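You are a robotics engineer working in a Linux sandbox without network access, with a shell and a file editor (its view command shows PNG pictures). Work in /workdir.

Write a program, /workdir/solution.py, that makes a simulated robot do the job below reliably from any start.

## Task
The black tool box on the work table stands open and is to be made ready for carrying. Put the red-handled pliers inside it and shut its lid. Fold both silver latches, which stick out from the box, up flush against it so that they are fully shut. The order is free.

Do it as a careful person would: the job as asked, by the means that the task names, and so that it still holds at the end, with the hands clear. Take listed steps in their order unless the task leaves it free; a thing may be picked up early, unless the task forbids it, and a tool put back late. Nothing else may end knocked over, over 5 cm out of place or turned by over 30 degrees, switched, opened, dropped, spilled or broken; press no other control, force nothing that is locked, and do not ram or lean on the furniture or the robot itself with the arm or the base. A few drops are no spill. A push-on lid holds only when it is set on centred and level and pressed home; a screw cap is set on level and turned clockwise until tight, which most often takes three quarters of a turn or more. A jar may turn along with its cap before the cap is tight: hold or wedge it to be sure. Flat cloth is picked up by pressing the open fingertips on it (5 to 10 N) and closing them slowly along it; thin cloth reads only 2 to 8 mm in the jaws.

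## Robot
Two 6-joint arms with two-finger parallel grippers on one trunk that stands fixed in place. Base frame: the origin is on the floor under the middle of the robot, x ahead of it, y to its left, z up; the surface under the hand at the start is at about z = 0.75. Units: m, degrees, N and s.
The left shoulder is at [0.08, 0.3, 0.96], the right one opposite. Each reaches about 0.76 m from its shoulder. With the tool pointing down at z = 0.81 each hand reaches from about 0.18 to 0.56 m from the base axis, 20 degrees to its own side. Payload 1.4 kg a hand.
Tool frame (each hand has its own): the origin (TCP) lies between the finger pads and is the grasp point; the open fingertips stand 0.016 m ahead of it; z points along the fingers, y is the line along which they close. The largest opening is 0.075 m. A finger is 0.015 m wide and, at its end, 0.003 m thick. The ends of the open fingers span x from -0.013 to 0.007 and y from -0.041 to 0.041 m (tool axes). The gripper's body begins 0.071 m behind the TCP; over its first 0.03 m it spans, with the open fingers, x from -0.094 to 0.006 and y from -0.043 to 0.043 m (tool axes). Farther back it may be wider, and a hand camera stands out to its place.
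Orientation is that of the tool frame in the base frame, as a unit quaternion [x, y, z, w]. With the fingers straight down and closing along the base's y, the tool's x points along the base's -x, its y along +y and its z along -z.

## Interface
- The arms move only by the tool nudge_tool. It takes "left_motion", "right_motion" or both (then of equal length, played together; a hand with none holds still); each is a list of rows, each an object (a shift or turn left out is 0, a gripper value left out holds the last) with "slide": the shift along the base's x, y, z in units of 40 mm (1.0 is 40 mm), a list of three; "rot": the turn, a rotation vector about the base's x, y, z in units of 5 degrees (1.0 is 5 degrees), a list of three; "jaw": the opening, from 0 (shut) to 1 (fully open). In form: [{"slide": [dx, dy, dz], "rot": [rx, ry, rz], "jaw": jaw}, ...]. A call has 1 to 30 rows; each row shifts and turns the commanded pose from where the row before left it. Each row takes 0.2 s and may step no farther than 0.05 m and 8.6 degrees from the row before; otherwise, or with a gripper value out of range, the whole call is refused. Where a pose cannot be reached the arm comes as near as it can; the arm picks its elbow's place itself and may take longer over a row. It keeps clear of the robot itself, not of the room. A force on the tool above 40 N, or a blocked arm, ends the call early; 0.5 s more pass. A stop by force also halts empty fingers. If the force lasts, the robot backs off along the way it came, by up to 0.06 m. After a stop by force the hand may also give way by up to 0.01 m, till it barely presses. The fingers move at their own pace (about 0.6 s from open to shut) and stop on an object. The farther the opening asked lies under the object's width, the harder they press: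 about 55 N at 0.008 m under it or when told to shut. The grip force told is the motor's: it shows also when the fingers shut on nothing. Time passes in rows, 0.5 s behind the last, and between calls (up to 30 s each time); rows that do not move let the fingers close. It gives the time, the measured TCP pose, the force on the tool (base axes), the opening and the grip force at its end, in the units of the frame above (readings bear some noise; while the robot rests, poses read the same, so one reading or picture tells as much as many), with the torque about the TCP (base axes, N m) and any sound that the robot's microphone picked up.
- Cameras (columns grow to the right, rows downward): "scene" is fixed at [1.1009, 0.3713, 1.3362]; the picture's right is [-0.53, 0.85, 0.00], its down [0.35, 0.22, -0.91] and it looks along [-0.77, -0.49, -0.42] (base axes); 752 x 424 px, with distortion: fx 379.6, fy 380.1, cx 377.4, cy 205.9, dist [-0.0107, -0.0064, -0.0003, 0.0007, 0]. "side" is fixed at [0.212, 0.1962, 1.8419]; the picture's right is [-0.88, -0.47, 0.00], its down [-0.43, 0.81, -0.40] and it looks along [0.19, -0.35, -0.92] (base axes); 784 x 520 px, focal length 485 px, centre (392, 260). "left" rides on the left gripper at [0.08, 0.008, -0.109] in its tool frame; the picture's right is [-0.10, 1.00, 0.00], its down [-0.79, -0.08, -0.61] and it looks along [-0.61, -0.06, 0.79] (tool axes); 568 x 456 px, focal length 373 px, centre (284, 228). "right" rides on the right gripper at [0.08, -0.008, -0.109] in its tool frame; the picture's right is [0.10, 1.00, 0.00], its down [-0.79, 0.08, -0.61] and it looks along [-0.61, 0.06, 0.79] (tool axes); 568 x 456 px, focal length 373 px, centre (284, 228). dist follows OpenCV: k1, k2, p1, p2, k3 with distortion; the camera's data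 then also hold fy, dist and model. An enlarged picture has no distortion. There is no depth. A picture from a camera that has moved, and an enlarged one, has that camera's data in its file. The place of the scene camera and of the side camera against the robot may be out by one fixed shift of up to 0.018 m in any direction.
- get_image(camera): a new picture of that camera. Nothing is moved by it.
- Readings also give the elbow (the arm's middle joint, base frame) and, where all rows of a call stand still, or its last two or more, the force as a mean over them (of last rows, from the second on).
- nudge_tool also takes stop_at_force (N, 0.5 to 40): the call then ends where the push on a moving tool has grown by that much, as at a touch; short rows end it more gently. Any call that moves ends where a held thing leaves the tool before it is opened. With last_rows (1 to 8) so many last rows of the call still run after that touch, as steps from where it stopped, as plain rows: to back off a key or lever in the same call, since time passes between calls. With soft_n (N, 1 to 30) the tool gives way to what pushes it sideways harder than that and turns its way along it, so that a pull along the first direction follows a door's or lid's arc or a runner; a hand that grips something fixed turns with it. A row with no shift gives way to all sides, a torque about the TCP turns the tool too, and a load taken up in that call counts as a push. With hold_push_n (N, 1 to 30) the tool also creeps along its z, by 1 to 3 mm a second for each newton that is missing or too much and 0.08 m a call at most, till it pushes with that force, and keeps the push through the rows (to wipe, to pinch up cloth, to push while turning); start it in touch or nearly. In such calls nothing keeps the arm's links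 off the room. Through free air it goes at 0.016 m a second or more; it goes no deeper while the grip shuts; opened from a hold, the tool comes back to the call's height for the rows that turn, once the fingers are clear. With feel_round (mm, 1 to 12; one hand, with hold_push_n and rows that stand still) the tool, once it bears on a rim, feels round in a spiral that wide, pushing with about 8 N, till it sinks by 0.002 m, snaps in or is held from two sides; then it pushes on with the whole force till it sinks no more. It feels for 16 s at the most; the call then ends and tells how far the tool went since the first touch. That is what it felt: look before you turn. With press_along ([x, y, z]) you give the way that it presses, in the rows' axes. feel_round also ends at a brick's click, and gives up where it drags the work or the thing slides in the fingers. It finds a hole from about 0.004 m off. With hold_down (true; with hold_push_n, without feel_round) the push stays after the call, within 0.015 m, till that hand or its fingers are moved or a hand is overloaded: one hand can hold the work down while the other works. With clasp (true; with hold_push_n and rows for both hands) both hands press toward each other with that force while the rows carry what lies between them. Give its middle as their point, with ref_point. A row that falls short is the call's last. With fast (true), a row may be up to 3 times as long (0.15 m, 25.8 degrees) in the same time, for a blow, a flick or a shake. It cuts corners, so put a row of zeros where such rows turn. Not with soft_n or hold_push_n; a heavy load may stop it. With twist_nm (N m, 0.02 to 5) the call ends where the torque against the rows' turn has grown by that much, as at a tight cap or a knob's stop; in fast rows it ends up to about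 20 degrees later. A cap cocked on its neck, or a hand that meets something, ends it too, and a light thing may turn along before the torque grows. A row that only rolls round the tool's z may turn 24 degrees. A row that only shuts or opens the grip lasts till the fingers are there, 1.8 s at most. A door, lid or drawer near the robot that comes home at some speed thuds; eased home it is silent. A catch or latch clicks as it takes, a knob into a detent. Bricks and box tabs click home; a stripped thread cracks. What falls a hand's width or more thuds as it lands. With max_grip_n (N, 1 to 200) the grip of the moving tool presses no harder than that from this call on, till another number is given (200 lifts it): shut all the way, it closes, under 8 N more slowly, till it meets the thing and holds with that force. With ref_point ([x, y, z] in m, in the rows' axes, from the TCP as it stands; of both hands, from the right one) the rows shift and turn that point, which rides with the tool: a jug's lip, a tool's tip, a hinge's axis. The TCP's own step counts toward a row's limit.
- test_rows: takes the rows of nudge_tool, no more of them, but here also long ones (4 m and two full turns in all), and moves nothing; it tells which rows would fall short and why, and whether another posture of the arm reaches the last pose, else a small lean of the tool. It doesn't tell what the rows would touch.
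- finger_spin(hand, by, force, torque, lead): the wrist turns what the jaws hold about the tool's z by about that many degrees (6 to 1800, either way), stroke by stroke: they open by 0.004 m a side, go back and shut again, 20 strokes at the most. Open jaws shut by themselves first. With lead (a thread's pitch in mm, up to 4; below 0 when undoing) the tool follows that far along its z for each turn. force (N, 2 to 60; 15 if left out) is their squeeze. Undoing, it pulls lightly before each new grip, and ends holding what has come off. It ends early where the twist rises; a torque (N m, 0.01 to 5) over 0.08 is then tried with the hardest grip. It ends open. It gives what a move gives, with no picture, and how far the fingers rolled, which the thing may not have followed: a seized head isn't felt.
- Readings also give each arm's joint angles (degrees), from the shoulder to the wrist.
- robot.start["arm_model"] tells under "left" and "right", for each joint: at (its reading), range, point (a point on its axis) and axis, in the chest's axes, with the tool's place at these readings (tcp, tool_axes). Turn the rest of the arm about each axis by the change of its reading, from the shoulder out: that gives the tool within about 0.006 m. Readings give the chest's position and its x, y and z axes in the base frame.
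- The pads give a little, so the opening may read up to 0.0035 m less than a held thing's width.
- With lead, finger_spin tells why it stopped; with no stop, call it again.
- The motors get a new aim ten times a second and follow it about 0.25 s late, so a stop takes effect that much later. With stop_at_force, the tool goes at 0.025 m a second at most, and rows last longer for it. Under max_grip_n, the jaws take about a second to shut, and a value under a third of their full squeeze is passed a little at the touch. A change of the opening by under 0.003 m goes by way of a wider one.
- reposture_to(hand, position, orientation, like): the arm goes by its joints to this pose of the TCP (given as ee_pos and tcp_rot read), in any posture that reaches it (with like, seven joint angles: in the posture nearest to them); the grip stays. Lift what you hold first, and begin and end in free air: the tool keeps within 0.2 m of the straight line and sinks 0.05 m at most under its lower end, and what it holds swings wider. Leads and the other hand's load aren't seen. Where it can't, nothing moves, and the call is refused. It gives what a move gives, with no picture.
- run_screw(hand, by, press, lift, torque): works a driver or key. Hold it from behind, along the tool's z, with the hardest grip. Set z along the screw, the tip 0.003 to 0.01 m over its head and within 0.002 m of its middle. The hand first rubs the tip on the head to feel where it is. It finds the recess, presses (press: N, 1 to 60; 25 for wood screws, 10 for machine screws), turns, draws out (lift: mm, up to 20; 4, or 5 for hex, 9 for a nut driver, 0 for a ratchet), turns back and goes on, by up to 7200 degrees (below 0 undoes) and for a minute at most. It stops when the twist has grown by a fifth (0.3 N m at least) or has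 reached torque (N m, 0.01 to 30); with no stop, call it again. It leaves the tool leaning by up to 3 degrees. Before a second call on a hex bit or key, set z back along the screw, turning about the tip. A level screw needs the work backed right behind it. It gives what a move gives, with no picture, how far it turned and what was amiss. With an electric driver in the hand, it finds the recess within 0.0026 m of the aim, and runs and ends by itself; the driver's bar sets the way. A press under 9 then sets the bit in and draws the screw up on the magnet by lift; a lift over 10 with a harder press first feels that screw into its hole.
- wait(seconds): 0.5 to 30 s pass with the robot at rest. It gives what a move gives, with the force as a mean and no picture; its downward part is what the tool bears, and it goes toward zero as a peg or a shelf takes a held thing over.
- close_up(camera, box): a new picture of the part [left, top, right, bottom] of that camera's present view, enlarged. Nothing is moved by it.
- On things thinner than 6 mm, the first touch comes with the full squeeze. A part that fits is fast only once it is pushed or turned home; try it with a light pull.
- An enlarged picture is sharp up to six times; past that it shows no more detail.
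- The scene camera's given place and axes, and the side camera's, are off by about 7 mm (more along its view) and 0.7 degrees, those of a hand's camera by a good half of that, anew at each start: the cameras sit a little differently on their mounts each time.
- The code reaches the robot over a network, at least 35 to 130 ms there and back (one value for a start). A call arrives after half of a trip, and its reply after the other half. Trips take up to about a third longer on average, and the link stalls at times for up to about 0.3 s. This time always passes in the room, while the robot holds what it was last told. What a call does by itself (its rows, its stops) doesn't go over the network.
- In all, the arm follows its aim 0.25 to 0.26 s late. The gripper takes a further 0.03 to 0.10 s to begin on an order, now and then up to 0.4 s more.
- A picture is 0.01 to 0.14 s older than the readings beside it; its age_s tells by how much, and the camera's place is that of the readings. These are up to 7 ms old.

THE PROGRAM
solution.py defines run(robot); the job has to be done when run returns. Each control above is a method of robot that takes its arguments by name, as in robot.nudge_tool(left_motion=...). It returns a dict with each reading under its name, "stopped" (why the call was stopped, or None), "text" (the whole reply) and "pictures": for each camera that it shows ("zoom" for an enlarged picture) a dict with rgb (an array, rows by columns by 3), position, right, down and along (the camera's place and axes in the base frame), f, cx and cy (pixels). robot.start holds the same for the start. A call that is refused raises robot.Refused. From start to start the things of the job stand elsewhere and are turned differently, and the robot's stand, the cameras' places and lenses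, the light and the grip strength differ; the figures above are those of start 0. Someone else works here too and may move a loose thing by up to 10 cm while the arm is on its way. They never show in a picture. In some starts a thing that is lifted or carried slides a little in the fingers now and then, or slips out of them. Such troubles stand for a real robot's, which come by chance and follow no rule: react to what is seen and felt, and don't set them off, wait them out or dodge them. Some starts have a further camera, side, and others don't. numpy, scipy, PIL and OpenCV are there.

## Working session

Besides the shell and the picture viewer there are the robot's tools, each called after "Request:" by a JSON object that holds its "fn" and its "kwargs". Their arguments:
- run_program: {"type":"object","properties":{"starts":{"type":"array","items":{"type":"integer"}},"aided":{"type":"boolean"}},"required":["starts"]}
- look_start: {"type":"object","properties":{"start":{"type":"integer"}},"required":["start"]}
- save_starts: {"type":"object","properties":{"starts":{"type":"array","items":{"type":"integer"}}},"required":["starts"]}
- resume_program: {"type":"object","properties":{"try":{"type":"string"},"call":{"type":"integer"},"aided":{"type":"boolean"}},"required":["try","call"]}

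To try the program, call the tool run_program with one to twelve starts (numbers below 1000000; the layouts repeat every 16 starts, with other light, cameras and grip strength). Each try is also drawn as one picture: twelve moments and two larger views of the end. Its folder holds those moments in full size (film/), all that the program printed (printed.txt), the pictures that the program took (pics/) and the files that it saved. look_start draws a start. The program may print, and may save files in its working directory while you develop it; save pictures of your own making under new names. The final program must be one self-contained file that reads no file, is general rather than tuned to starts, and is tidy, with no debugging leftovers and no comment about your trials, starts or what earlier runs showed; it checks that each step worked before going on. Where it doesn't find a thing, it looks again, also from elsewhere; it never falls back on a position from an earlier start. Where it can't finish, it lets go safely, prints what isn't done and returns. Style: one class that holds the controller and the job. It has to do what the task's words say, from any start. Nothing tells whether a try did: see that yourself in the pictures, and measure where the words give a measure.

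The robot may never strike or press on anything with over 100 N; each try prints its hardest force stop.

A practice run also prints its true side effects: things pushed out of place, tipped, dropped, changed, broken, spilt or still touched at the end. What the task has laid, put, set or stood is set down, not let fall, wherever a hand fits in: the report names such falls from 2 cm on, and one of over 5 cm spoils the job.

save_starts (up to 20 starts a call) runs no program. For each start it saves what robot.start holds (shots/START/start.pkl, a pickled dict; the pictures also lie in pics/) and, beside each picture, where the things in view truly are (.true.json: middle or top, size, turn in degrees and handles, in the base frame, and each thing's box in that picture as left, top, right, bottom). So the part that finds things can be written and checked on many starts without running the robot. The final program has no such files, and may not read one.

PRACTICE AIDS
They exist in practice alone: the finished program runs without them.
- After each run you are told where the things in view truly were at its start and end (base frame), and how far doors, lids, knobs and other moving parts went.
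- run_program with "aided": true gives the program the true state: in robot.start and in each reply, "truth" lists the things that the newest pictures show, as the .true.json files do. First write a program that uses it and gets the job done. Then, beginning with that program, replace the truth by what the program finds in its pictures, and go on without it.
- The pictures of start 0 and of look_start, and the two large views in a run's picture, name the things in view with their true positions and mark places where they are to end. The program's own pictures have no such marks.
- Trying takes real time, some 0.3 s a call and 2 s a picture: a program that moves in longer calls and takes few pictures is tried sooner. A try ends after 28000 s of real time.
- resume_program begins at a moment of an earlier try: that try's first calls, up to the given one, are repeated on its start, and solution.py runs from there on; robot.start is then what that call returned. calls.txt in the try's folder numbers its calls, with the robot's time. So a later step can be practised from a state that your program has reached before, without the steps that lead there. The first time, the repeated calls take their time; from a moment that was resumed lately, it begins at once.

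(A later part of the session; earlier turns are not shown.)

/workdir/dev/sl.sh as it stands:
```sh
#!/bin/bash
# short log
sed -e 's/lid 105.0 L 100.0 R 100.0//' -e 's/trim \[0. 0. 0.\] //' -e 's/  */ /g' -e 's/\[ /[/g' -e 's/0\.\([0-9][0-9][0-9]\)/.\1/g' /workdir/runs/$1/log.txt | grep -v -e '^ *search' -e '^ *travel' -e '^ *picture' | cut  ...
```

```bash
cd /workdir && dev/sl.sh 024_start220 230 | head -230
```

```text
l t1.4 n4 tip [0.34 0.3 .194] err [-1. 1. -6.] [0. 0.9 0. ] F [4.2, -1.5, 0.5] T [-0.03, -0.02, 0.04] w .0749 | box [0.59, .137, 0.82] pl [.534, -.234, .758] 90.0 tilt 1
 l t3.9 n9 tip [.287 .458 .235] err [1. -0. -0.] [-0.2 0.6 -0.2] F [-0.4, -1.2, -1.6] T [0.04, -0.01, 0.07] w .0749 | box [0.59, .137, 0.82] pl [.534, -.234, .758] 90.0 tilt 1
r t5.3 n4 tip [.339 -0.3 .194] err [-1. 0. -4.] [-0.1 0.7 -0. ] F [1.2, 0.9, -0.3] T [-0.03, -0.03, -0.01] w .0749 | box [0.59, .137, 0.82] pl [.534, -.234, .758] 90.0 tilt 1
 r t7.7 n9 tip [.286 -.459 .235] err [-1. -0. -0.] [-0.1 0.6 -0. ] F [1.3, 0.4, 1.0] T [-0.03, 0.06, -0.06] w .0749 | box [0.59, .137, 0.82] pl [.534, -.234, .758] 90.0 tilt 1
find_box []
 observe side True q 0.95 n [1839. 1964. 75. 82.] ang [0. 105. 99.3 99.2] box [.585 .143 .771] [1.6 0.2 0.1] 
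 observe scene False q 0.81 n [1090. 963. 14. 43.] ang [0. 105. 99.8 97.5] box [.587 .145 .774] [1.7 0.1 0.1] 
stow_pliers []
 find_pliers []
 spot side score 0.92 shown 1.00 at [.523 -.233 .773] 90.0 spread 0 raised .000
 inspect_pliers ['right']
 r t17.4 n15 tip [-0.19 -.361 .196] err [0. -1. 2.] [-0.5 -0.2 0.1] F [1.8, -0.7, 2.0] T [-0.01, 0.1, 0.06] w .0749 | box [0.59, .137, 0.82] pl [.534, -.234, .758] 90.0 tilt 1
 observe right False None box [.587 .145 .774] [1.7 0.1 0.1] [0. 0. 0. 0. 0. 0.]
 spot right score 0.85 shown 1.00 at [.503 -.243 .773] 90.2 spread 0 raised .000
 pick_up []
 sight_box ['right']
 r t36.2 n15 tip [-.132 -.041 .375] err [-1. -1. 1.] [-0.2 -0.4 -0.3] F [-8.0, -5.3, -5.0] T [-0.01, -0.06, -0.03] w .0749 | box [0.59, .137, 0.82] pl [.534, -.234, .758] 90.0 tilt 1
 observe right False q 0.80 n [1421. 1318. 155. 112.] ang [0. 105. 96.2 97.5] box [.582 .139 .768] [1.6 0.1 0.2] [0.3 -0.1 -0.6 -0.3 -0.5 0.3]
 inspect_pliers ['right']
 r t41.4 n16 tip [-.088 -.342 .161] err [4. 1. 5.] [0.2 -1.3 -0. ] F [1.8, -0.2, 2.0] T [0.03, 0.01, -0.08] w .0749 | box [0.59, .137, 0.82] pl [.534, -.234, .758] 90.0 tilt 1
 observe right False None box [.582 .139 .768] [1.6 0.1 0.2] [0.3 -0.1 -0.6 -0.3 -0.5 0.3]
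 spot right score 0.94 shown 1.00 at [.523 -.237 .767] 90.6 spread 0 raised .000
 seize ['right']
 r t45.8 n3 tip [-0.07 -.374 .137] err [-2. 2. 4.] [0.6 0.4 -0.1] F [-0.6, 0.6, 0.0] T [0.05, 0.07, 0.01] w .0749 | box [0.59, .137, 0.82] pl [.534, -.234, .758] 90.0 tilt 1
 r t46.9 n3 tip [-.064 -.374 0.1 ] err [1. 1. 6.] [0.5 -0.5 -0.1] F [0.2, 0.4, 0.9] T [0.05, 0.03, -0.02] w .0749 | box [0.59, .137, 0.82] pl [.534, -.234, .758] 90.0 tilt 1
 sink ['right']
 r t47.7 n1 tip [-.063 -.374 .094] err [1. 1. 6.] [0.5 -0.4 -0. ] F [-6.9, 0.0, 1.2] T [0.05, 0.04, 0.04] w .0749 | box [0.59, .137, 0.82] pl [.534, -.234, .758] 90.0 tilt 1
 r t48.4 n1 tip [-.061 -.375 .083] err [2. 0. 7.] [0.5 -0.5 -0.1] F [1.0, 0.1, 2.3] T [0.09, 0.02, 0.04] w .0749 | box [0.59, .137, 0.82] pl [.534, -.234, .758] 90.0 tilt 1
 r t49.2 n1 tip [-.061 -.375 .072] err [2. 0. 7.] [0.4 -0.5 -0. ] F [-0.2, -0.3, 1.9] T [0.04, 0.03, 0.05] w .0749 | box [0.59, .137, 0.82] pl [.534, -.234, .758] 90.0 tilt 1
 r t50.0 n1 tip [-0.06 -.375 .061] err [1. -0. 7.] [0.5 -0.5 -0.1] F [1.9, 0.3, 1.3] T [0.03, 0.02, -0.03] w .0749 | box [0.59, .137, 0.82] pl [.534, -.234, .758] 90.0 tilt 1
 spot right score 0.95 shown 0.94 at [.525 -.235 .767] 90.9 spread 0 raised .000
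 settle ['right']
 r t51.8 n1 tip [-.061 -.376 .051] err [-2. 0. 4.] [0.3 0.1 -0. ] trim [1. 0. -6.] F [-4.5, 1.4, 0.4] T [0.07, 0.06, -0.05] w .0749 | box [0.59, .137, 0.82] pl [.534, -.234, .758] 90.0 tilt 1
 r t52.5 n1 tip [-.059 -.376 .053] err [-1. 0. 4.] [0.3 -0.3 -0. ] trim [2. -0. -4.] F [-5.8, 0.3, 0.2] T [0.07, 0.0, 0.0] w .0749 | box [0.59, .137, 0.82] pl [.551, -0.18, .758] 140.0 tilt 1
 sink ['right']
 r t53.3 n1 tip [-.055 -.376 .043] err [2. -0. 7.] [0.2 -0.7 -0.1] trim [2. -0. -4.] F [-5.3, 0.9, 2.1] T [0.06, 0.08, 0.03] w .0749 | box [0.59, .137, 0.82] pl [.551, -0.18, .758] 140.0 tilt 1
 r t54.1 n1 tip [-.054 -.376 .031] err [2. -1. 7.] [0.2 -0.8 0. ] trim [2. -0. -4.] F [0.1, -1.3, 1.8] T [0.03, 0.04, 0.01] w .0749 | box [0.59, .137, 0.82] pl [.551, -0.18, .758] 140.0 tilt 1
 r t54.8 n1 tip [-.054 -.376 .018] err [3. -1. 7.] [0.2 -0.8 0. ] trim [2. -0. -4.] F [2.4, 0.0, 1.7] T [0.05, 0.06, -0.05] w .0749 | box [0.59, .137, 0.82] pl [.551, -0.18, .758] 140.0 tilt 1
 touch_down ['right']
 r t55.6 n1 tip [-.055 -.376 .014] err [2. -0. 6.] [0.2 -0.4 -0. ] trim [2. -0. -4.] F [-1.5, -0.5, 2.4] T [0.03, 0.07, 0.01] w .0749 | box [0.59, .137, 0.82] pl [.551, -0.18, .758] 140.0 tilt 1
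 r t56.3 n1 tip [-.054 -.376 .011] err [3. -0. 8.] [0.2 -0.8 0. ] trim [2. -0. -4.] F [-1.5, -0.6, 1.8] T [0.04, 0.02, 0.0] w .0749 | box [0.59, .137, 0.82] pl [.551, -0.18, .758] 140.0 tilt 1
 r t57.1 n1 tip [-.053 -.377 .007] err [4. -1. 8.] [0.2 -0.9 -0. ] trim [2. -0. -4.] F [-1.4, -0.1, 1.2] T [0.04, 0.05, 0.0] w .0749 | box [0.59, .137, 0.82] pl [.551, -0.18, .758] 140.0 tilt 1
 r t57.9 n1 tip [-.054 -.376 .001] err [2. 0. 6.] [0.3 -0.3 -0. ] trim [2. -0. -4.] F [-2.7, 0.1, 1.2] T [-0.01, 0.02, 0.04] w .0749 | box [0.59, .137, 0.82] pl [.551, -0.18, .758] 140.0 tilt 1
 r t58.6 n1 tip [-.055 -.376 -.003] err [2. 0. 5.] [0.3 -0.2 -0. ] trim [2. -0. -4.] F [-1.9, -0.5, 1.0] T [0.05, 0.02, 0.04] w .0749 | box [0.59, .137, 0.82] pl [.551, -0.18, .758] 140.0 tilt 1
 r t59.4 n1 tip [-.054 -.376 -.005] err [3. 0. 8.] [0.3 -0.5 -0. ] trim [2. -0. -4.] F [-1.4, 0.0, 3.1] T [-0.07, 0.06, 0.02] w .0749 | box [0.59, .137, 0.82] pl [.551, -0.18, .758] 140.0 tilt 1
 r t60.1 n1 tip [-.054 -.376 -.005] err [3. -0. 11.] [0.3 -0.5 -0. ] trim [2. -0. -4.] F [-2.2, 0.3, 4.5] T [-0.13, 0.17, 0.07] w .0749 | box [0.59, .137, 0.82] pl [.551, -0.18, .758] 140.0 tilt 1
 r t60.9 n1 tip [-.054 -.376 -.005] err [3. -0. 15.] [0.3 -0.3 -0. ] trim [2. -0. -4.] F [-2.8, -1.2, 5.1] T [-0.13, 0.21, 0.07] w .0749 | box [0.59, .137, 0.82] pl [.551, -0.18, .758] 140.0 tilt 1
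 spot right score 0.92 shown 0.75 at [.545 -.193 .758] 128.8 spread 29 raised -.009
 spot right score 0.95 shown 0.72 at [.542 -.191 .767] 128.3 spread 26 raised .000
 !! the pliers have moved
 !! the pliers have moved
 !! the pliers have moved
draw_back []
 back_off ['left']
 back_off ['right']
 r t64.8 n6 tip [-.057 -.376 .026] err [-3. -0. -9.] [0.1 0.9 -0. ] F [1.7, -0.3, -2.7] T [0.0, -0.03, 0.03] w .0749 | box [0.59, .137, 0.82] pl [.551, -0.18, .758] 140.0 tilt 1
 r t66.2 n4 tip [-0.06 -.375 .056] err [-2. 0. -10.] [0.1 1.1 -0. ] F [-1.7, 0.1, -2.4] T [0.02, -0.06, -0.01] w .0749 | box [0.59, .137, 0.82] pl [.551, -0.18, .758] 140.0 tilt 1
 r t67.5 n4 tip [-.063 -.373 .088] err [-3. 1. -8.] [0.1 0.9 0. ] F [1.4, -0.6, -1.8] T [0.01, -0.05, 0.04] w .0749 | box [0.59, .137, 0.82] pl [.551, -0.18, .758] 140.0 tilt 1
 r t68.9 n4 tip [-.065 -.372 .118] err [-2. 0. -9.] [0.1 0.9 -0. ] F [-2.1, -0.3, -1.8] T [0.04, -0.06, 0.01] w .0749 | box [0.59, .137, 0.82] pl [.551, -0.18, .758] 140.0 tilt 1
 r t73.1 n18 tip [-.294 -.589 .243] err [3. 1. -1.] [0.5 0. -0.2] F [3.8, -1.6, 2.5] T [0.06, 0.01, -0.02] w .0749 | box [0.59, .137, 0.82] pl [.551, -0.18, .758] 140.0 tilt 1
find_box []
 angle lid 105.0 [723, 645, 477, 338, 159, 35, -22, -41, -57, -207, -286, -333, -321, -324, -302, -318, -348, -351, -330, -315, -271, -160, -161, -72, 46, -18, 63, 232, 276, 305, 510, 216, 216, 298, 552, 791, 656, 463, 520, 655, 1
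 observe side False q 0.95 n [1838. 1964. 75. 82.] ang [0. 105. 99.5 99.4] box [.582 .139 .767] [1.6 0.1 0.2] 
 observe scene False q 0.81 n [1090. 963. 14. 43.] ang [0. 105. 99.9 97.6] box [.582 .139 .767] [1.6 0.1 0.2] 
stow_pliers []
 find_pliers []
 inspect_pliers ['right']
 r t84.5 n30 tip [-0.12 -.357 .183] err [-2. -2. 0.] [0.3 0.2 -0.1] F [-5.8, -3.7, -1.4] T [0.02, -0.02, -0.04] w .0749 | box [0.59, .137, 0.82] pl [.551, -0.18, .758] 140.0 tilt 1
 observe right False None box [.582 .139 .767] [1.6 0.1 0.2] [0.3 -0.1 -0.6 -0.3 -0.5 0.3]
 spot right score 0.87 shown 1.00 at [.552 -.201 .767] 127.9 spread 27 raised .000
 pick_up []
 sight_box ['right']
 r t97.1 n27 tip [-.193 -.091 .318] err [3. -3. 1.] [-0.4 -0.4 -0.3] F [-5.0, -4.7, -3.7] T [-0.04, -0.05, -0.03] w .0749 | box [0.59, .137, 0.82] pl [.551, -0.18, .758] 140.0 tilt 1
 observe right False q 0.81 n [1526. 1220. 0. 168.] ang [0. 105. 100. 100.] box [.582 .136 .766] [1.6 0. 0.2] [0.2 -0.2 -0.8 -0. -0.7 0.4]
 inspect_pliers ['right']
 r t101.3 n12 tip [-.096 -.273 .163] err [1. 3. 4.] [0.6 -0.6 0.2] F [2.8, 0.6, 2.2] T [0.05, -0.03, 0.01] w .0749 | box [0.59, .137, 0.82] pl [.551, -0.18, .758] 140.0 tilt 1
 observe right False None box [.582 .136 .766] [1.6 0. 0.2] [0.2 -0.2 -0.8 -0. -0.7 0.4]
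 spot right score 0.95 shown 1.00 at [.539 -.198 .766] 127.8 spread 27 raised .000
 seize ['right']
 r t109.5 n3 tip [-.104 -.275 .136] err [1. -1. 7.] [0.5 -0.4 -0.3] F [0.1, 0.5, 1.5] T [0.0, 0.01, -0.05] w .057 | box [0.59, .137, 0.82] pl [.551, -0.18, .758] 140.0 tilt 1
 r t110.7 n3 tip [-.098 -.274 .096] err [1. 1. 7.] [0.6 -0.4 -0.3] F [-3.9, -1.3, 1.1] T [0.01, 0.04, 0.03] w .057 | box [0.59, .137, 0.82] pl [.551, -0.18, .758] 140.0 tilt 1
 sink ['right']
 r t111.5 n1 tip [-.098 -.274 .088] err [-2. -0. 4.] [0.5 0.3 -0.3] F [-4.0, -1.6, 0.6] T [0.07, 0.04, 0.0] w .057 | box [0.59, .137, 0.82] pl [.551, -0.18, .758] 140.0 tilt 1
 r t112.2 n1 tip [-.093 -.273 .079] err [2. 2. 7.] [0.6 -0.4 -0.3] F [-0.2, -0.5, 2.4] T [0.0, 0.06, -0.02] w .057 | box [0.59, .137, 0.82] pl [.551, -0.18, .758] 140.0 tilt 1
 r t113.0 n1 tip [-.092 -.274 .067] err [2. 1. 6.] [0.7 -0.3 -0.3] F [0.1, 0.1, 1.6] T [0.03, 0.01, -0.05] w .057 | box [0.59, .137, 0.82] pl [.551, -0.18, .758] 140.0 tilt 1
 r t113.7 n1 tip [-.091 -.274 .056] err [2. 1. 7.] [0.5 -0.4 -0.3] F [2.4, 1.1, 2.2] T [0.04, 0.07, -0.03] w .057 | box [0.59, .137, 0.82] pl [.551, -0.18, .758] 140.0 tilt 1
 spot right score 0.95 shown 1.00 at [.542 -.198 .766] 127.8 spread 28 raised .000
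 settle ['right']
 r t115.5 n1 tip [-.092 -.274 .045] err [-3. -1. 2.] [0.4 0.6 -0.2] trim [1. 1. -6.] F [-7.1, -3.1, 0.0] T [0.05, 0.05, -0.03] w .057 | box [0.59, .137, 0.82] pl [.551, -0.18, .758] 140.0 tilt 1
 r t116.3 n1 tip [-.087 -.272 0.05 ] err [2. 0. 4.] [0.6 -0.3 -0.1] trim [2. 1. -3.] F [-5.5, -2.6, -0.1] T [0.04, -0.01, 0.0] w .057 | box [0.59, .137, 0.82] pl [.551, -0.18, .758] 140.0 tilt 1
 r t117.0 n1 tip [-.089 -.272 .047] err [2. 1. 3.] [0.5 0. -0.1] trim [-1. -0. -4.] F [3.9, 1.0, 0.5] T [0.04, 0.05, -0.03] w .057 | box [0.59, .137, 0.82] pl [.551, -0.18, .758] 140.0 tilt 1
 r t117.8 n1 tip [-.092 -.273 .045] err [1. 1. -1.] [0.3 0.4 -0.1] trim [-2. -1. -3.] F [3.6, 1.0, -0.1] T [0.04, 0.03, -0.01] w .057 | box [0.59, .137, 0.82] pl [.551, -0.18, .758] 140.0 tilt 1
 sink ['right']
 r t118.5 n1 tip [-.089 -.273 .038] err [3. 2. 7.] [0.6 -0.4 -0.1] trim [-2. -1. -3.] F [0.1, -0.2, 2.5] T [0.01, 0.03, -0.02] w .057 | box [0.59, .137, 0.82] pl [.551, -0.18, .758] 140.0 tilt 1
 r t119.3 n1 tip [-.088 -.274 .026] err [2. 2. 6.] [0.6 -0.3 -0.1] trim [-2. -1. -3.] F [-1.1, -1.0, 1.7] T [0.02, 0.06, -0.04] w .057 | box [0.59, .137, 0.82] pl [.551, -0.18, .758] 140.0 tilt 1
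 r t120.1 n1 tip [-.086 -.274 .014] err [2. 3. 6.] [0.4 -0.1 -0. ] trim [-2. -1. -3.] F [-3.0, -0.6, 1.5] T [0.02, 0.09, -0.03] w .057 | box [0.59, .137, 0.82] pl [.551, -0.18, .758] 140.0 tilt 1
 touch_down ['right']
 r t120.8 n1 tip [-.085 -.274 .011] err [3. 3. 7.] [0.6 -0.4 -0. ] trim [-2. -1. -3.] F [1.3, 0.8, 1.4] T [0.04, 0.04, -0.06] w .057 | box [0.59, .137, 0.82] pl [.551, -0.18, .758] 140.0 tilt 1
 r t121.6 n1 tip [-.085 -.275 .007] err [3. 2. 7.] [0.5 -0.4 -0. ] trim [-2. -1. -3.] F [-0.1, 0.5, 1.6] T [-0.02, 0.07, -0.04] w .057 | box [0.59, .137, 0.82] pl [.551, -0.18, .758] 140.0 tilt 1
 r t122.3 n1 tip [-.085 -.274 .003] err [3. 3. 7.] [0.6 -0.4 0.1] trim [-2. -1. -3.] F [-1.1, 0.0, 2.1] T [0.02, 0.07, -0.04] w .057 | box [0.59, .137, 0.82] pl [.551, -0.18, .758] 140.0 tilt 1
 r t123.1 n1 tip [-.085 -.274 -.001] err [3. 3. 7.] [0.5 -0.4 -0. ] trim [-2. -1. -3.] F [0.3, 0.7, 0.8] T [0.0, 0.06, -0.03] w .057 | box [0.59, .137, 0.82] pl [.551, -0.18, .758] 140.0 tilt 1
 r t123.9 n1 tip [-.085 -.274 -.004] err [3. 3. 8.] [0.6 -0.4 0.1] trim [-2. -1. -3.] F [-0.4, 0.1, 2.8] T [0.01, 0.07, -0.04] w .057 | box [0.59, .137, 0.82] pl [.551, -0.18, .758] 140.0 tilt 1
 r t124.6 n1 tip [-.085 -.274 -.005] err [3. 3. 12.] [0.6 -0.4 0.1] trim [-2. -1. -3.] F [-3.4, -0.8, 5.8] T [-0.06, 0.07, -0.05] w .057 | box [0.59, .137, 0.82] pl [.551, -0.18, .758] 140.0 tilt 1
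 r t125.4 n1 tip [-.085 -.274 -.005] err [3. 3. 15.] [0.6 -0.4 0.1] trim [-2. -1. -3.] F [-2.7, -0.8, 5.9] T [-0.09, 0.08, -0.04] w .057 | box [0.59, .137, 0.82] pl [.551, -0.18, .758] 140.0 tilt 1
 spot right score 0.90 shown 0.92 at [.546 -0.2 .762] 127.0 spread 29 raised -.003
 spot right score 0.91 shown 0.91 at [.543 -.197 .766] 127.1 spread 28 raised .000
 r t129.2 n4 tip [-.091 -.278 -.005] err [-3. -1. 15.] [-0.3 0.9 0.2] trim [-2. -1. -3.] F [1.4, 0.4, 5.3] T [-0.11, 0.12, -0.01] w .0245 | box [0.59, .137, 0.82] pl [.546, -.192, .758] 138.0 tilt 1
 tug ['right']
 r t131.6 n9 tip [-.095 -.326 -.004] err [5. 12. -0.] [2.2 -0.7 0.4] trim [-2. -1. -3.] F [5.9, 3.5, -0.3] T [0.05, 0.1, 0.03] w .0245 | box [0.59, .137, 0.82] pl [.542, -.236, .759] 138.0 tilt 2
 r t133.1 n4 tip [-0.09 -.323 -.003] err [9. 15. 1.] [2.9 -1.7 0.1] trim [-2. -1. -3.] F [4.1, 2.6, 0.4] T [0.11, -0.06, -0.03] w .0423 | box [0.59, .137, 0.82] pl [.542, -.236, .758] 138.0 tilt 1
 back_off ['right']
 r t134.7 n5 tip [-.093 -.323 0.03 ] err [-3. -0. -8.] [-0.3 0.9 0.2] F [4.1, 0.8, -2.3] T [0.01, -0.01, -0.01] w .0427 | box [0.59, .137, 0.82] pl [.542, -.236, .758] 138.0 tilt 1
 r t136.1 n4 tip [-.097 -.322 .061] err [-3. -1. -9.] [-0.2 1.1 -0.1] F [-4.8, -0.5, -2.2] T [-0.02, -0.05, -0.04] w .0427 | box [0.59, .137, 0.82] pl [.542, -.236, .758] 138.0 tilt 1
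 r t137.5 n4 tip [-.099 -.322 .092] err [-2. -1. -9.] [-0.1 0.8 -0. ] F [2.8, 1.4, -1.4] T [0.02, -0.02, -0.01] w .0427 | box [0.59, .137, 0.82] pl [.542, -.236, .758] 138.0 tilt 1
 r t138.8 n4 tip [-0.1 -.322 .124] err [-1. -0. -8.] [-0.2 1. 0.1] F [0.2, -0.2, -1.8] T [-0.01, 0.01, -0.03] w .0427 | box [0.59, .137, 0.82] pl [.542, -.236, .758] 138.0 tilt 1
stow_pliers []
 find_pliers []
 inspect_pliers ['right']
 r t144.9 n27 tip [-.077 -.434 .259] err [1. 2. -4.] [0.4 0.8 -0.1] F [4.4, 2.3, 1.7] T [0.01, 0.06, -0.05] w .0427 | box [0.59, .137, 0.82] pl [.542, -.236, .758] 138.0 tilt 1
 observe right False None box [.582 .136 .766] [1.6 0. 0.2] [0.2 -0.2 -0.8 -0. -0.7 0.4]
 spot right score 0.90 shown 1.00 at [.547 -.254 .766] 137.9 spread 1 raised .000
 pick_up []
 sight_box ['right']
 r t153.8 n24 tip [-.139 -.134 .317] err [2. -3. 3.] [-0.4 -0.6 -0.2] F [-11.5, -4.5, -7.4] T [-0.02, -0.09, -0.05] w .0427 | box [0.59, .137, 0.82] pl [.542, -.236, .758] 138.0 tilt 1
 observe right False q 0.75 n [1324. 1176. 0. 173.] ang [0. 105. 100. 95.8] box [.581 .137 .765] [1.6 0.1 0.2] [0.1 -0.1 -0.9 0. -1. 0.5]
 inspect_pliers ['right']
 r t157.2 n6 tip [-.115 -.263 .218] err [-0. 2. 3.] [0.3 0.1 -0.1] F [3.2, 0.9, 2.2] T [-0.02, 0.1, -0.03] w .0427 | box [0.59, .137, 0.82] pl [.542, -.236, .758] 138.0 tilt 1
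 observe right False q 0.79 n [799. 296. 0. 8.] ang [0. 105. 100. 98.2] box [.584 .134 .763] [1.5 -0. 0.3] [-0.3 -0.2 -0.4 -0.2 -1.2 -0.3]
 spot right score 0.95 shown 1.00 at [.539 -.254 .763] 138.5 spread 1 raised .000
 seize ['right']
 r t162.2 n6 tip [-.117 -0.38 .135] err [-0. 2. 4.] [0.1 -0.4 0.5] F [-11.1, 0.1, -1.2] T [0.07, -0.06, 0.04] w .0745 | box [0.59, .137, 0.82] pl [.542, -.236, .758] 138.0 tilt 1
 r t163.3 n3 tip [-.094 -0.38 .096] err [-2. 0. 5.] [0.1 0.3 0.3] F [-11.2, -0.3, 0.0] T [0.06, 0.0, 0.03] w .0745 | box [0.59, .137, 0.82] pl [.542, -.236, .758] 138.0 tilt 1
 sink ['right']
 r t164.1 n1 tip [-0.09 -.379 0.09 ] err [-2. 1. 5.] [0.1 0.3 0.3] F [-4.9, -0.5, -0.7] T [0.04, 0.04, 0.04] w .0745 | box [0.59, .137, 0.82] pl [.542, -.236, .758] 138.0 tilt 1
 r t164.9 n1 tip [-.084 -.379 .079] err [-3. 0. 5.] [0. 0.3 0.4] F [-8.9, -1.0, -1.2] T [0.04, 0.07, 0.07] w .0745 | box [0.59, .137, 0.82] pl [.542, -.236, .758] 138.0 tilt 1
 r t165.6 n1 tip [-.078 -.379 .067] err [-3. 0. 5.] [0.1 0.3 0.3] F [-7.8, -1.0, 0.2] T [0.03, 0.07, 0.02] w .0745 | box [0.59, .137, 0.82] pl [.542, -.236, .758] 138.0 tilt 1
 r t166.4 n1 tip [-.072 -.379 .056] err [-3. -0. 5.] [0.2 0.4 0.3] F [-9.5, -0.9, -0.2] T [0.06, 0.06, 0.03] w .0745 | box [0.59, .137, 0.82] pl [.542, -.236, .758] 138.0 tilt 1
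 spot right score 0.94 shown 0.98 at [0.54 -.247 .763] 138.8 spread 1 raised .000
 settle ['right']
 r t168.4 n2 tip [-.058 -.373 .052] err [1. -2. 5.] [0.1 -0.3 -0.1] trim [6. 4. -4.] F [-14.0, -0.3, 0.1] T [0.02, -0.09, 0.04] w .0745 | box [0.59, .137, 0.82] pl [.542, -.236, .758] 138.0 tilt 1
 r t169.1 n1 tip [-.065 -.374 .042] err [-1. -1. -4.] [0.1 0.8 -0.2] trim [1. 2. -5.] F [11.7, -0.1, 0.4] T [-0.01, 0.06, 0.0] w .0745 | box [0.59, .137, 0.82] pl [.542, -.236, .758] 138.0 tilt 1
 r t170.0 n1 tip [-.068 -.375 .043] err [-4. -1. -10.] [-0. 1.5 -0.2] trim [1. 1. 2.] F [-6.0, 0.3, -3.0] T [-0.01, -0.08, -0.01] w .0745 | box [0.59, .137, 0.82] pl [.542, -.236, .758] 138.0 tilt 1
 r t170.7 n1 tip [-.064 -.374 .052] err [-3. -0. -7.] [0.1 1.1 -0.2] trim [3. 1. 8.] F [-5.0, -0.5, -1.6] T [0.01, -0.11, 0.0] w .0745 | box [0.59, .137, 0.82] pl [.542, -.236, .758] 138.0 tilt 1
 sink ['right']
 r t171.5 n1 tip [-.053 -.375 .059] err [3. 0. 8.] [0.3 -1. -0.3] trim [3. 1. 8.] F [-10.4, -1.1, 0.7] T [0.03, -0.04, 0.0] w .0745 | box [0.59, .137, 0.82] pl [.542, -.236, .758] 138.0 tilt 1
 r t172.3 n1 tip [-0.05 -.377 .044] err [0. 0. 3.] [0.2 -0.2 -0.1] trim [3. 1. 8.] F [-13.9, -0.9, -0.4] T [0.01, -0.06, -0.04] w .0745 | box [0.59, .137, 0.82] pl [.542, -.236, .758] 138.0 tilt 1
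 r t173.0 n1 tip [-.045 -.379 .035] err [-0. 1. 4.] [0.2 -0.2 -0.2] trim [3. 1. 8.] F [-5.5, 0.2, 1.1] T [-0.02, 0.01, -0.08] w .0745 | box [0.59, .137, 0.82] pl [.542, -.236, .758] 138.0 tilt 1
 r t173.8 n1 tip [-.038 -.382 .026] err [1. 0. 4.] [0.1 -0.4 -0.2] trim [3. 1. 8.] F [-9.9, 0.6, -0.1] T [-0.03, 0.0, -0.04] w .0745 | box [0.59, .137, 0.82] pl [.542, -.236, .758] 138.0 tilt 1
 touch_down ['right']
 r t174.5 n1 tip [-.038 -.382 .024] err [2. -0. 6.] [0.2 -0.3 -0.2] trim [3. 1. 8.] F [-12.7, 0.9, 1.8] T [0.0, 0.01, 0.02] w .0745 | box [0.59, .137, 0.82] pl [.542, -.236, .758] 138.0 tilt 1
 r t175.3 n1 tip [-.036 -.381 .021] err [3. 1. 8.] [0.2 -0.6 -0.2] trim [3. 1. 8.] F [-7.1, 1.0, 2.1] T [0.03, 0.01, 0.0] w .0745 | box [0.59, .137, 0.82] pl [.542, -.236, .758] 138.0 tilt 1
 r t176.1 n1 tip [-.037 -.382 .016] err [3. 0. 6.] [0.2 -0.6 -0.2] trim [3. 1. 8.] F [-4.6, -1.4, 1.0] T [0.02, 0.02, -0.01] w .0745 | box [0.59, .137, 0.82] pl [.542, -.236, .758] 138.0 tilt 1
 r t176.9 n1 tip [-.038 -.381 .012] err [2. 1. 6.] [0.1 -0.4 -0.1] trim [3. 1. 8.] F [4.0, 0.6, 1.4] T [0.01, 0.1, 0.01] w .0745 | box [0.59, .137, 0.82] pl [.542, -.236, .758] 138.0 tilt 1
 r t177.7 n1 tip [-.037 -.382 .009] err [3. 0. 8.] [0.2 -0.5 -0.1] trim [3. 1. 8.] F [-3.9, 0.3, 2.5] T [0.0, 0.07, -0.04] w .0745 | box [0.59, .137, 0.82] pl [.542, -.236, .758] 138.0 tilt 1
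 r t178.4 n1 tip [-.036 -.382 .006] err [4. 0. 9.] [0.2 -0.8 -0.2] trim [3. 1. 8.] F [6.4, 1.0, 1.5] T [0.02, 0.03, -0.05] w .0745 | box [0.59, .137, 0.82] pl [.542, -.236, .758] 138.0 tilt 1
 r t179.2 n1 tip [-.036 -.382 .002] err [4. 1. 9.] [0.2 -0.8 -0.1] trim [3. 1. 8.] F [0.5, 0.5, 0.7] T [-0.02, 0.02, -0.02] w .0745 | box [0.59, .137, 0.82] pl [.542, -.236, .758] 138.0 tilt 1
 r t180.0 n1 tip [-.036 -.382 0. ] err [3. 1. 11.] [0.2 -0.6 -0.2] trim [3. 1. 8.] F [6.6, 0.5, 2.8] T [-0.1, 0.03, 0.01] w .0745 | box [0.59, .137, 0.82] pl [.542, -.236, .758] 138.0 tilt 1
 r t180.7 n1 tip [-.036 -.382 -0. ] err [3. 1. 14.] [0.2 -0.5 -0.2] trim [3. 1. 8.] F [-1.9, 0.1, 2.9] T [-0.1, 0.05, 0.03] w .0745 | box [0.59, .137, 0.82] pl [.542, -.236, .758] 138.0 tilt 1
 r t181.5 n1 tip [-.036 -.382 -0. ] err [3. 1. 18.] [0.2 -0.5 -0.2] trim [3. 1. 8.] F [-1.2, 0.1, 4.5] T [-0.13, 0.06, 0.01] w .0745 | box [0.59, .137, 0.82] pl [.542, -.236, .758] 138.0 tilt 1
 spot right score 0.92 shown 0.91 at [.542 -.249 .762] 139.0 spread 2 raised -.001
 spot right score 0.93 shown 0.91 at [.542 -.249 .763] 138.9 spread 1 raised .000
 r t185.2 n4 tip [-.041 -.385 -.001] err [-0. -2. 18.] [-0.5 0.3 -0.1] trim [3. 1. 8.] F [-2.2, -0.2, 4.4] T [-0.16, 0.1, -0.03] w .0511 | box [0.59, .137, 0.82] pl [.539, -0.24, .758] 137.0 tilt 1
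 lift_out ['right']
 r t191.7 n19 tip [-.157 -.384 .197] err [3. -1. -10.] [-0.2 0.8 -0.1] trim [3. 1. 8.] F [7.7, 0.3, -0.3] T [0.03, -0.02, -0.01] w .0511 | box [0.59, .137, 0.82] pl [.425, -.243, .955] 137.0 tilt 1
 set_down ['right']
 find_box []
 observe side False q 0.96 n [1838. 1964. 75. 82.] ang [0. 105. 99.5 99.2] box [.584 .134 .763] [1.5 -0. 0.3] 
 observe scene False q 0.81 n [1090. 963. 14. 43.] ang [0. 105. 100. 98.4] box [.584 .134 .763] [1.5 -0. 0.3] 
 r t203.7 n26 tip [-.074 -.096 .229] err [-4. -5. -16.] [-2.6 3.1 0.2] F [4.1, 1.5, -0.6] T [-0.09, 0.11, 0.13] w .0511 | box [0.59, .137, 0.82] pl [.498, .037, .998] 114.0 tilt 60
 observe right False q 0.81 n [680. 968. 0. 0.] ang [0. 105. 100. 100.] box [.587 .136 .761] [1.6 -0.1 0.2] [-0.5 -0.6 0.8 -0.9 -1.4 -0.3]
 settle ['right']
 r t206.0 n3 tip [-.066 -0.09 0.24 ] err [-3. -6. -19.] [-2.2 2.6 0.3] trim [7. 7. 13.] F [-4.8, -4.8, -2.6] T [0.02, -0.04, 0.06] w .0511 | box [0.59, .137, 0.82] pl [0.51, .048, 1.01] 114.0 tilt 61
 r t206.7 n1 tip [-.068 -.089 .238] err [-2. -5. -25.] [-2.6 3. 0.3] trim [4. 6. 18.] F [1.8, -0.5, -2.8] T [0.03, -0.02, 0.06] w .0511 | box [0.59, .137, 0.82] pl [.508, .048, 1.008] 114.0 tilt 61
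 r t207.5 n1 tip [-.068 -0.09 .238] err [-0. -3. -27.] [-2.6 3. 0.3] trim [2. 4. 19.] F [3.9, 2.3, -3.1] T [0.01, -0.07, 0.04] w .0511 | box [0.59, .137, 0.82] pl [.508, .048, 1.008] 114.0 tilt 61
 r t208.2 n1 tip [-0.07 -.091 0.24 ] err [0. -3. -25.] [-2.4 3. 0.3] trim [0. 2. 20.] F [3.6, 2.1, -2.5] T [0.04, -0.03, 0.04] w .0511 | box [0.59, .137, 0.82] pl [.507, .047, 1.01] 114.0 tilt 61
 r t213.2 n22 tip [0.03 -.042 .035] err [-7. -4. -13.] [-1.9 2.3 0.3] trim [0. 2. 20.] F [-13.7, -8.6, -0.3] T [0.09, -0.01, -0.02] w .0511 | box [0.59, .137, 0.82] pl [.609, .104, .802] 111.0 tilt 37
 let_go ['right']
 touch_down ['right']
 r t214.0 n1 tip [.032 -.042 .033] err [-5. -4. -11.] [-1.9 2.3 0.3] trim [0. 2. 20.] F [-5.7, -3.1, -1.0] T [0.01, 0.01, -0.03] w .0511 | box [0.59, .137, 0.82] pl [0.61, .104, 0.8] 111.0 tilt 37
 r t214.7 n1 tip [0.03 -.043 .029] err [-7. -4. -11.] [-2.1 2.5 0.4] trim [0. 2. 20.] F [-3.2, -1.8, -0.4] T [-0.01, 0.08, 0.0] w .0511 | box [0.59, .137, 0.82] pl [.609, .103, .796] 111.0 tilt 37
 r t215.5 n1 tip [.031 -.043 .027] err [-6. -4. -9.] [-2. 2.3 0.3] trim [0. 2. 20.] F [-3.6, -2.5, 0.3] T [-0.02, 0.05, 0.03] w .0511 | box [0.59, .137, 0.82] pl [0.61, .104, .794] 111.0 tilt 37
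 r t216.3 n1 tip [.033 -.041 .027] err [-4. -3. -5.] [-1.6 1.7 0.3] trim [0. 2. 20.] F [2.4, 1.7, 0.0] T [-0.08, 0.16, -0.02] w .0511 | box [0.59, .137, 0.82] pl [.611, .105, .794] 111.0 tilt 38
 r t217.0 n1 tip [.035 -0.04 .026] err [-3. -2. -2.] [-1.1 1.3 0.1] trim [0. 2. 20.] F [5.1, 2.7, 0.4] T [-0.05, 0.18, -0.02] w .0511 | box [0.59, .137, 0.82] pl [.613, .106, .793] 111.0 tilt 38
 r t217.8 n1 tip [.035 -0.04 .025] err [-2. -1. 1.] [-0.9 1.3 0. ] trim [0. 2. 20.] F [-1.1, 0.6, 2.0] T [-0.02, 0.28, -0.04] w .0511 | box [0.59, .137, 0.82] pl [.614, .106, .793] 111.0 tilt 38
 r t218.6 n1 tip [.037 -.038 .025] err [-0. 0. 5.] [-0.3 0.8 0. ] trim [0. 2. 20.] F [0.2, -0.1, 2.3] T [-0.03, 0.32, -0.05] w .0511 | box [0.59, .137, 0.82] pl [.616, .107, .793] 111.0 tilt 39
 r t219.3 n1 tip [.038 -.037 .023] err [0. 1. 7.] [0.3 0.9 -0.1] trim [0. 2. 20.] F [-5.0, -4.1, 3.2] T [0.05, 0.42, 0.02] w .0511 | box [0.59, .138, 0.82] pl [.616, .108, .791] 111.0 tilt 39
 r t220.2 n1 tip [.039 -.037 .023] err [1. 2. 11.] [0.8 0.4 -0.2] trim [0. 2. 20.] F [-3.9, -2.7, 2.9] T [0.03, 0.42, 0.01] w .0511 | box [0.59, .137, 0.82] pl [.618, .109, .791] 111.0 tilt 40
 r t220.9 n1 tip [0.04 -.036 .021] err [3. 3. 13.] [1.1 0.1 -0.4] trim [0. 2. 20.] F [0.4, 1.6, 2.2] T [0.02, 0.38, -0.04] w .0511 | box [0.59, .138, 0.82] pl [.619, .109, .789] 111.0 tilt 41
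 r t221.7 n1 tip [.041 -.035 0.02 ] err [3. 3. 16.] [1.2 0. -0.4] trim [0. 2. 20.] F [-11.4, -7.7, 4.9] T [-0.01, 0.49, -0.02] w .0511 | box [0.59, .138, 0.82] pl [0.62, 0.11, .789] 111.0 tilt 41
 r t222.4 n1 tip [.042 -.034 0.02 ] err [5. 5. 20.] [1.7 -0.3 -0.3] trim [0. 2. 20.] F [-7.1, -4.3, 4.8] T [0.04, 0.43, -0.04] w .0511 | box [0.59, .138, 0.82] pl [.622, .111, .789] 110.0 tilt 41
 r t223.2 n1 tip [.044 -.033 0.02 ] err [6. 5. 24.] [1.8 -0.8 -0.2] trim [0. 2. 20.] F [-8.2, -4.9, 5.3] T [-0.03, 0.23, -0.07] w .0511 | box [0.59, .137, 0.82] pl [.623, .111, .789] 111.0 tilt 42
 r t224.0 n1 tip [.044 -.033 0.02 ] err [7. 6. 28.] [1.7 -1.2 0.1] trim [0. 2. 20.] F [-6.3, -4.4, 5.8] T [-0.1, 0.22, -0.05] w .0511 | box [0.59, .137, 0.82] pl [.624, .112, 0.79] 111.0 tilt 42
 r t224.7 n1 tip [.046 -.032 0.02 ] err [8. 7. 32.] [1.9 -1.8 0.2] trim [0. 2. 20.] F [-7.7, -5.0, 5.7] T [-0.09, 0.19, -0.02] w .0511 | box [0.59, .137, 0.82] pl [.625, .113, 0.79] 111.0 tilt 43
 r t226.3 n4 tip [.052 -.029 .027] err [14. 9. 38.] [3.1 -3.3 0.1] trim [0. 2. 20.] F [-5.9, -3.8, 6.0] T [-0.14, 0.19, 0.03] w .0689 | box [0.59, .137, 0.82] pl [.636, .119, .767] 112.0 tilt 3
 r t230.3 n17 tip [-.065 -.089 .261] err [5. -1. -5.] [-0.6 0.4 -0.4] trim [0. 2. 20.] F [6.6, 4.4, 0.6] T [-0.12, 0.05, 0.04] w .0689 | box [0.59, .137, 0.82] pl [.636, .119, .767] 112.0 tilt 3
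stow_pliers []
 find_pliers []
 r t235.1 n21 tip [-.299 -.587 .249] err [3. 0. -2.] [0. 0.3 -0.1] F [3.0, -1.2, 0.2] T [-0.02, -0.03, -0.06] w .0689 | box [0.59, .137, 0.82] pl [.636, .119, .767] 112.0 tilt 3
 inspect_pliers ['left']
 l t237.5 n9 tip [-.091 .099 .239] err [-3. 5. 1.] [0.5 -0. 0.2] F [-12.5, -1.0, -5.0] T [0.07, -0.06, 0.09] w .0749 | box [0.59, .137, 0.82] pl [.636, .119, .767] 112.0 tilt 3
 observe left False q 0.90 n [1288. 904. 24. 0.] ang [0. 105. 100. 100.] box [.587 .137 0.76 ] [1.6 -0.1 0.2] [-0.5 -0.1 0. 0.2 -0.4 -1. ]
 spot left score 0.86 shown 1.00 at [.629 .107 .769] 111.5 spread 0 raised .000
shut_lid []
 aim_at_box ['left']
 sight_box ['left']
 l t252.1 n6 tip [-.083 .128 .344] err [1. -3. -5.] [-0.6 0.9 -0.2] F [5.9, 0.6, 4.1] T [-0.05, 0.09, -0.06] w .0749 | box [0.59, .137, 0.82] pl [.636, .119, .767] 112.0 tilt 3
 observe left False q 0.89 n [624. 1739. 0. 0.] ang [0. 105. 100. 100.] box [.586 .136 .762] [1.6 -0. 0.3] [-0.6 -0.2 0.3 -0. -0.1 -0.9]
 l t256.3 n12 tip [.123 .195 .286] err [-2. -4. 7.] [-0.4 -0.2 -0.5] F [4.0, 0.2, 3.0] T [0.02, 0.15, -0.09] w .0381 | box [0.59, .137, 0.82] pl [.636, .119, .767] 112.0 tilt 3
 settle ['left']
 l t257.1 n1 tip [.125 .199 .281] err [-2. -2. 8.] [-0.4 -0.3 -0.2] trim [1. 3. -6.] F [-6.7, -2.2, -1.1] T [-0.02, 0.05, 0.02] w .0381 | box [0.59, .137, 0.82] pl [.636, .119, .767] 112.0 tilt 3
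 l t257.8 n1 tip [.126 .198 .281] err [-1. -3. 9.] [-0.1 -0.5 -0.4] trim [2. 3. -7.] F [-5.1, 0.8, 0.1] T [-0.08, 0.09, 0.06] w .0381 | box [0.59, .137, 0.82] pl [.636, .119, .767] 112.0 tilt 3
 l t259.4 n5 tip [.173 .199 .259] err [-1. -2. 6.] [-0.1 -0.5 -0.3] trim [2. 3. -7.] F [-11.4, -0.1, -2.5] T [-0.01, -0.09, -0.01] w .0381 | box [0.59, .137, 0.82] pl [.636, .119, .767] 112.0 tilt 3
 draw_lid ['left']
 l t263.0 n4 tip [.173 .194 .259] err [-1. -6. 6.] [-0.1 -0.5 -0.8] trim [2. 3. -7.] F [-9.2, -1.0, -0.7] T [0.03, -0.17, 0.09] w .0042 | box [0.59, .137, 0.82] pl [.637, .119, .767] 112.0 tilt 3
 l t266.5 n15 tip [.058 .199 .258] err [1. -2. 7.] [-0.7 -1. -0.3] trim [2. 3. -7.] F [4.1, -0.5, 0.3] T [-0.11, -0.08, 0.14] w .0038 | lid 62.8 L 100.0 R 100.0 box [.589, .138, .819] pl [.636, .119, .768] 112.0 tilt 2
 find_box []
 angle lid 62.5 [610, 555, 413, 296, 121, 4, -74, -109, -180, -298, -333, -340, -290, -247, -215, -180, -188, -70, 108, 202, 40, 51, 53, 270, 867, 963, 466, 186, 105, -55, 281, 127, -292, -303, -198, -139, -222, -323, -361, -377, 
 observe side False q 0.91 n [1163. 1356. 74. 82.] ang [0. 63.1 99.7 99.3] box [.584 .138 .763] [1.5 -0.2 0.7] 
 observe scene False q 0.82 n [968. 668. 14. 43.] ang [0. 63.1 99.5 96.9] box [.584 .137 .763] [1.5 -0.3 0.6] 
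shut_lid []
 aim_at_box ['right']
 sight_box ['right']
 r t279.5 n30 tip [.049 -0.28 .195] err [1. -3. 4.] [-0.7 -0.1 -0.6] F [-4.7, 0.4, -0.2] T [-0.06, 0.11, -0.09] w .0689 | lid 62.7 L 100.0 R 100.0 box [.589, .138, .819] pl [.636, .119, .768] 112.0 tilt 2
 observe right False q 0.83 n [1002. 1166. 0. 0.] ang [0. 62.9 100. 100. ] box [.584 .137 .763] [1.4 -0.2 0.6] [0. -0.9 1. 0.1 -1.3 0.2]
 r t282.5 n6 tip [0.05 -.234 .293] err [5. -3. -8.] [-0.5 1.1 -0.7] F [11.3, -0.8, 0.5] T [-0.06, 0.08, -0.07] w .0749 | lid 62.7 L 100.0 R 100.0 box [.589, .138, .819] pl [.636, .119, .768] 112.0 tilt 2
 settle ['right']
 r t283.3 n1 tip [.046 -.231 .301] err [5. -3. -7.] [-0.4 0.9 -0.5] trim [-4. 3. 6.] F [7.2, -1.5, 2.4] T [-0.03, 0.02, -0.03] w .0749 | lid 62.7 L 100.0 R 100.0 box [.589, .138, .819] pl [.636, .119, .768] 112.0 tilt 2
 r t285.2 n7 tip [.051 -.155 .297] err [-2. -1. 4.] [-0.1 0.4 0.3] trim [-4. 3. 6.] F [-11.7, -2.6, -3.1] T [0.01, 0.11, 0.05] w .0749 | lid 62.7 L 100.0 R 100.0 box [.589, .138, .819] pl [.636, .119, .768] 112.0 tilt 2
 lower_lid ['right']
 leave_lid ['left']
```

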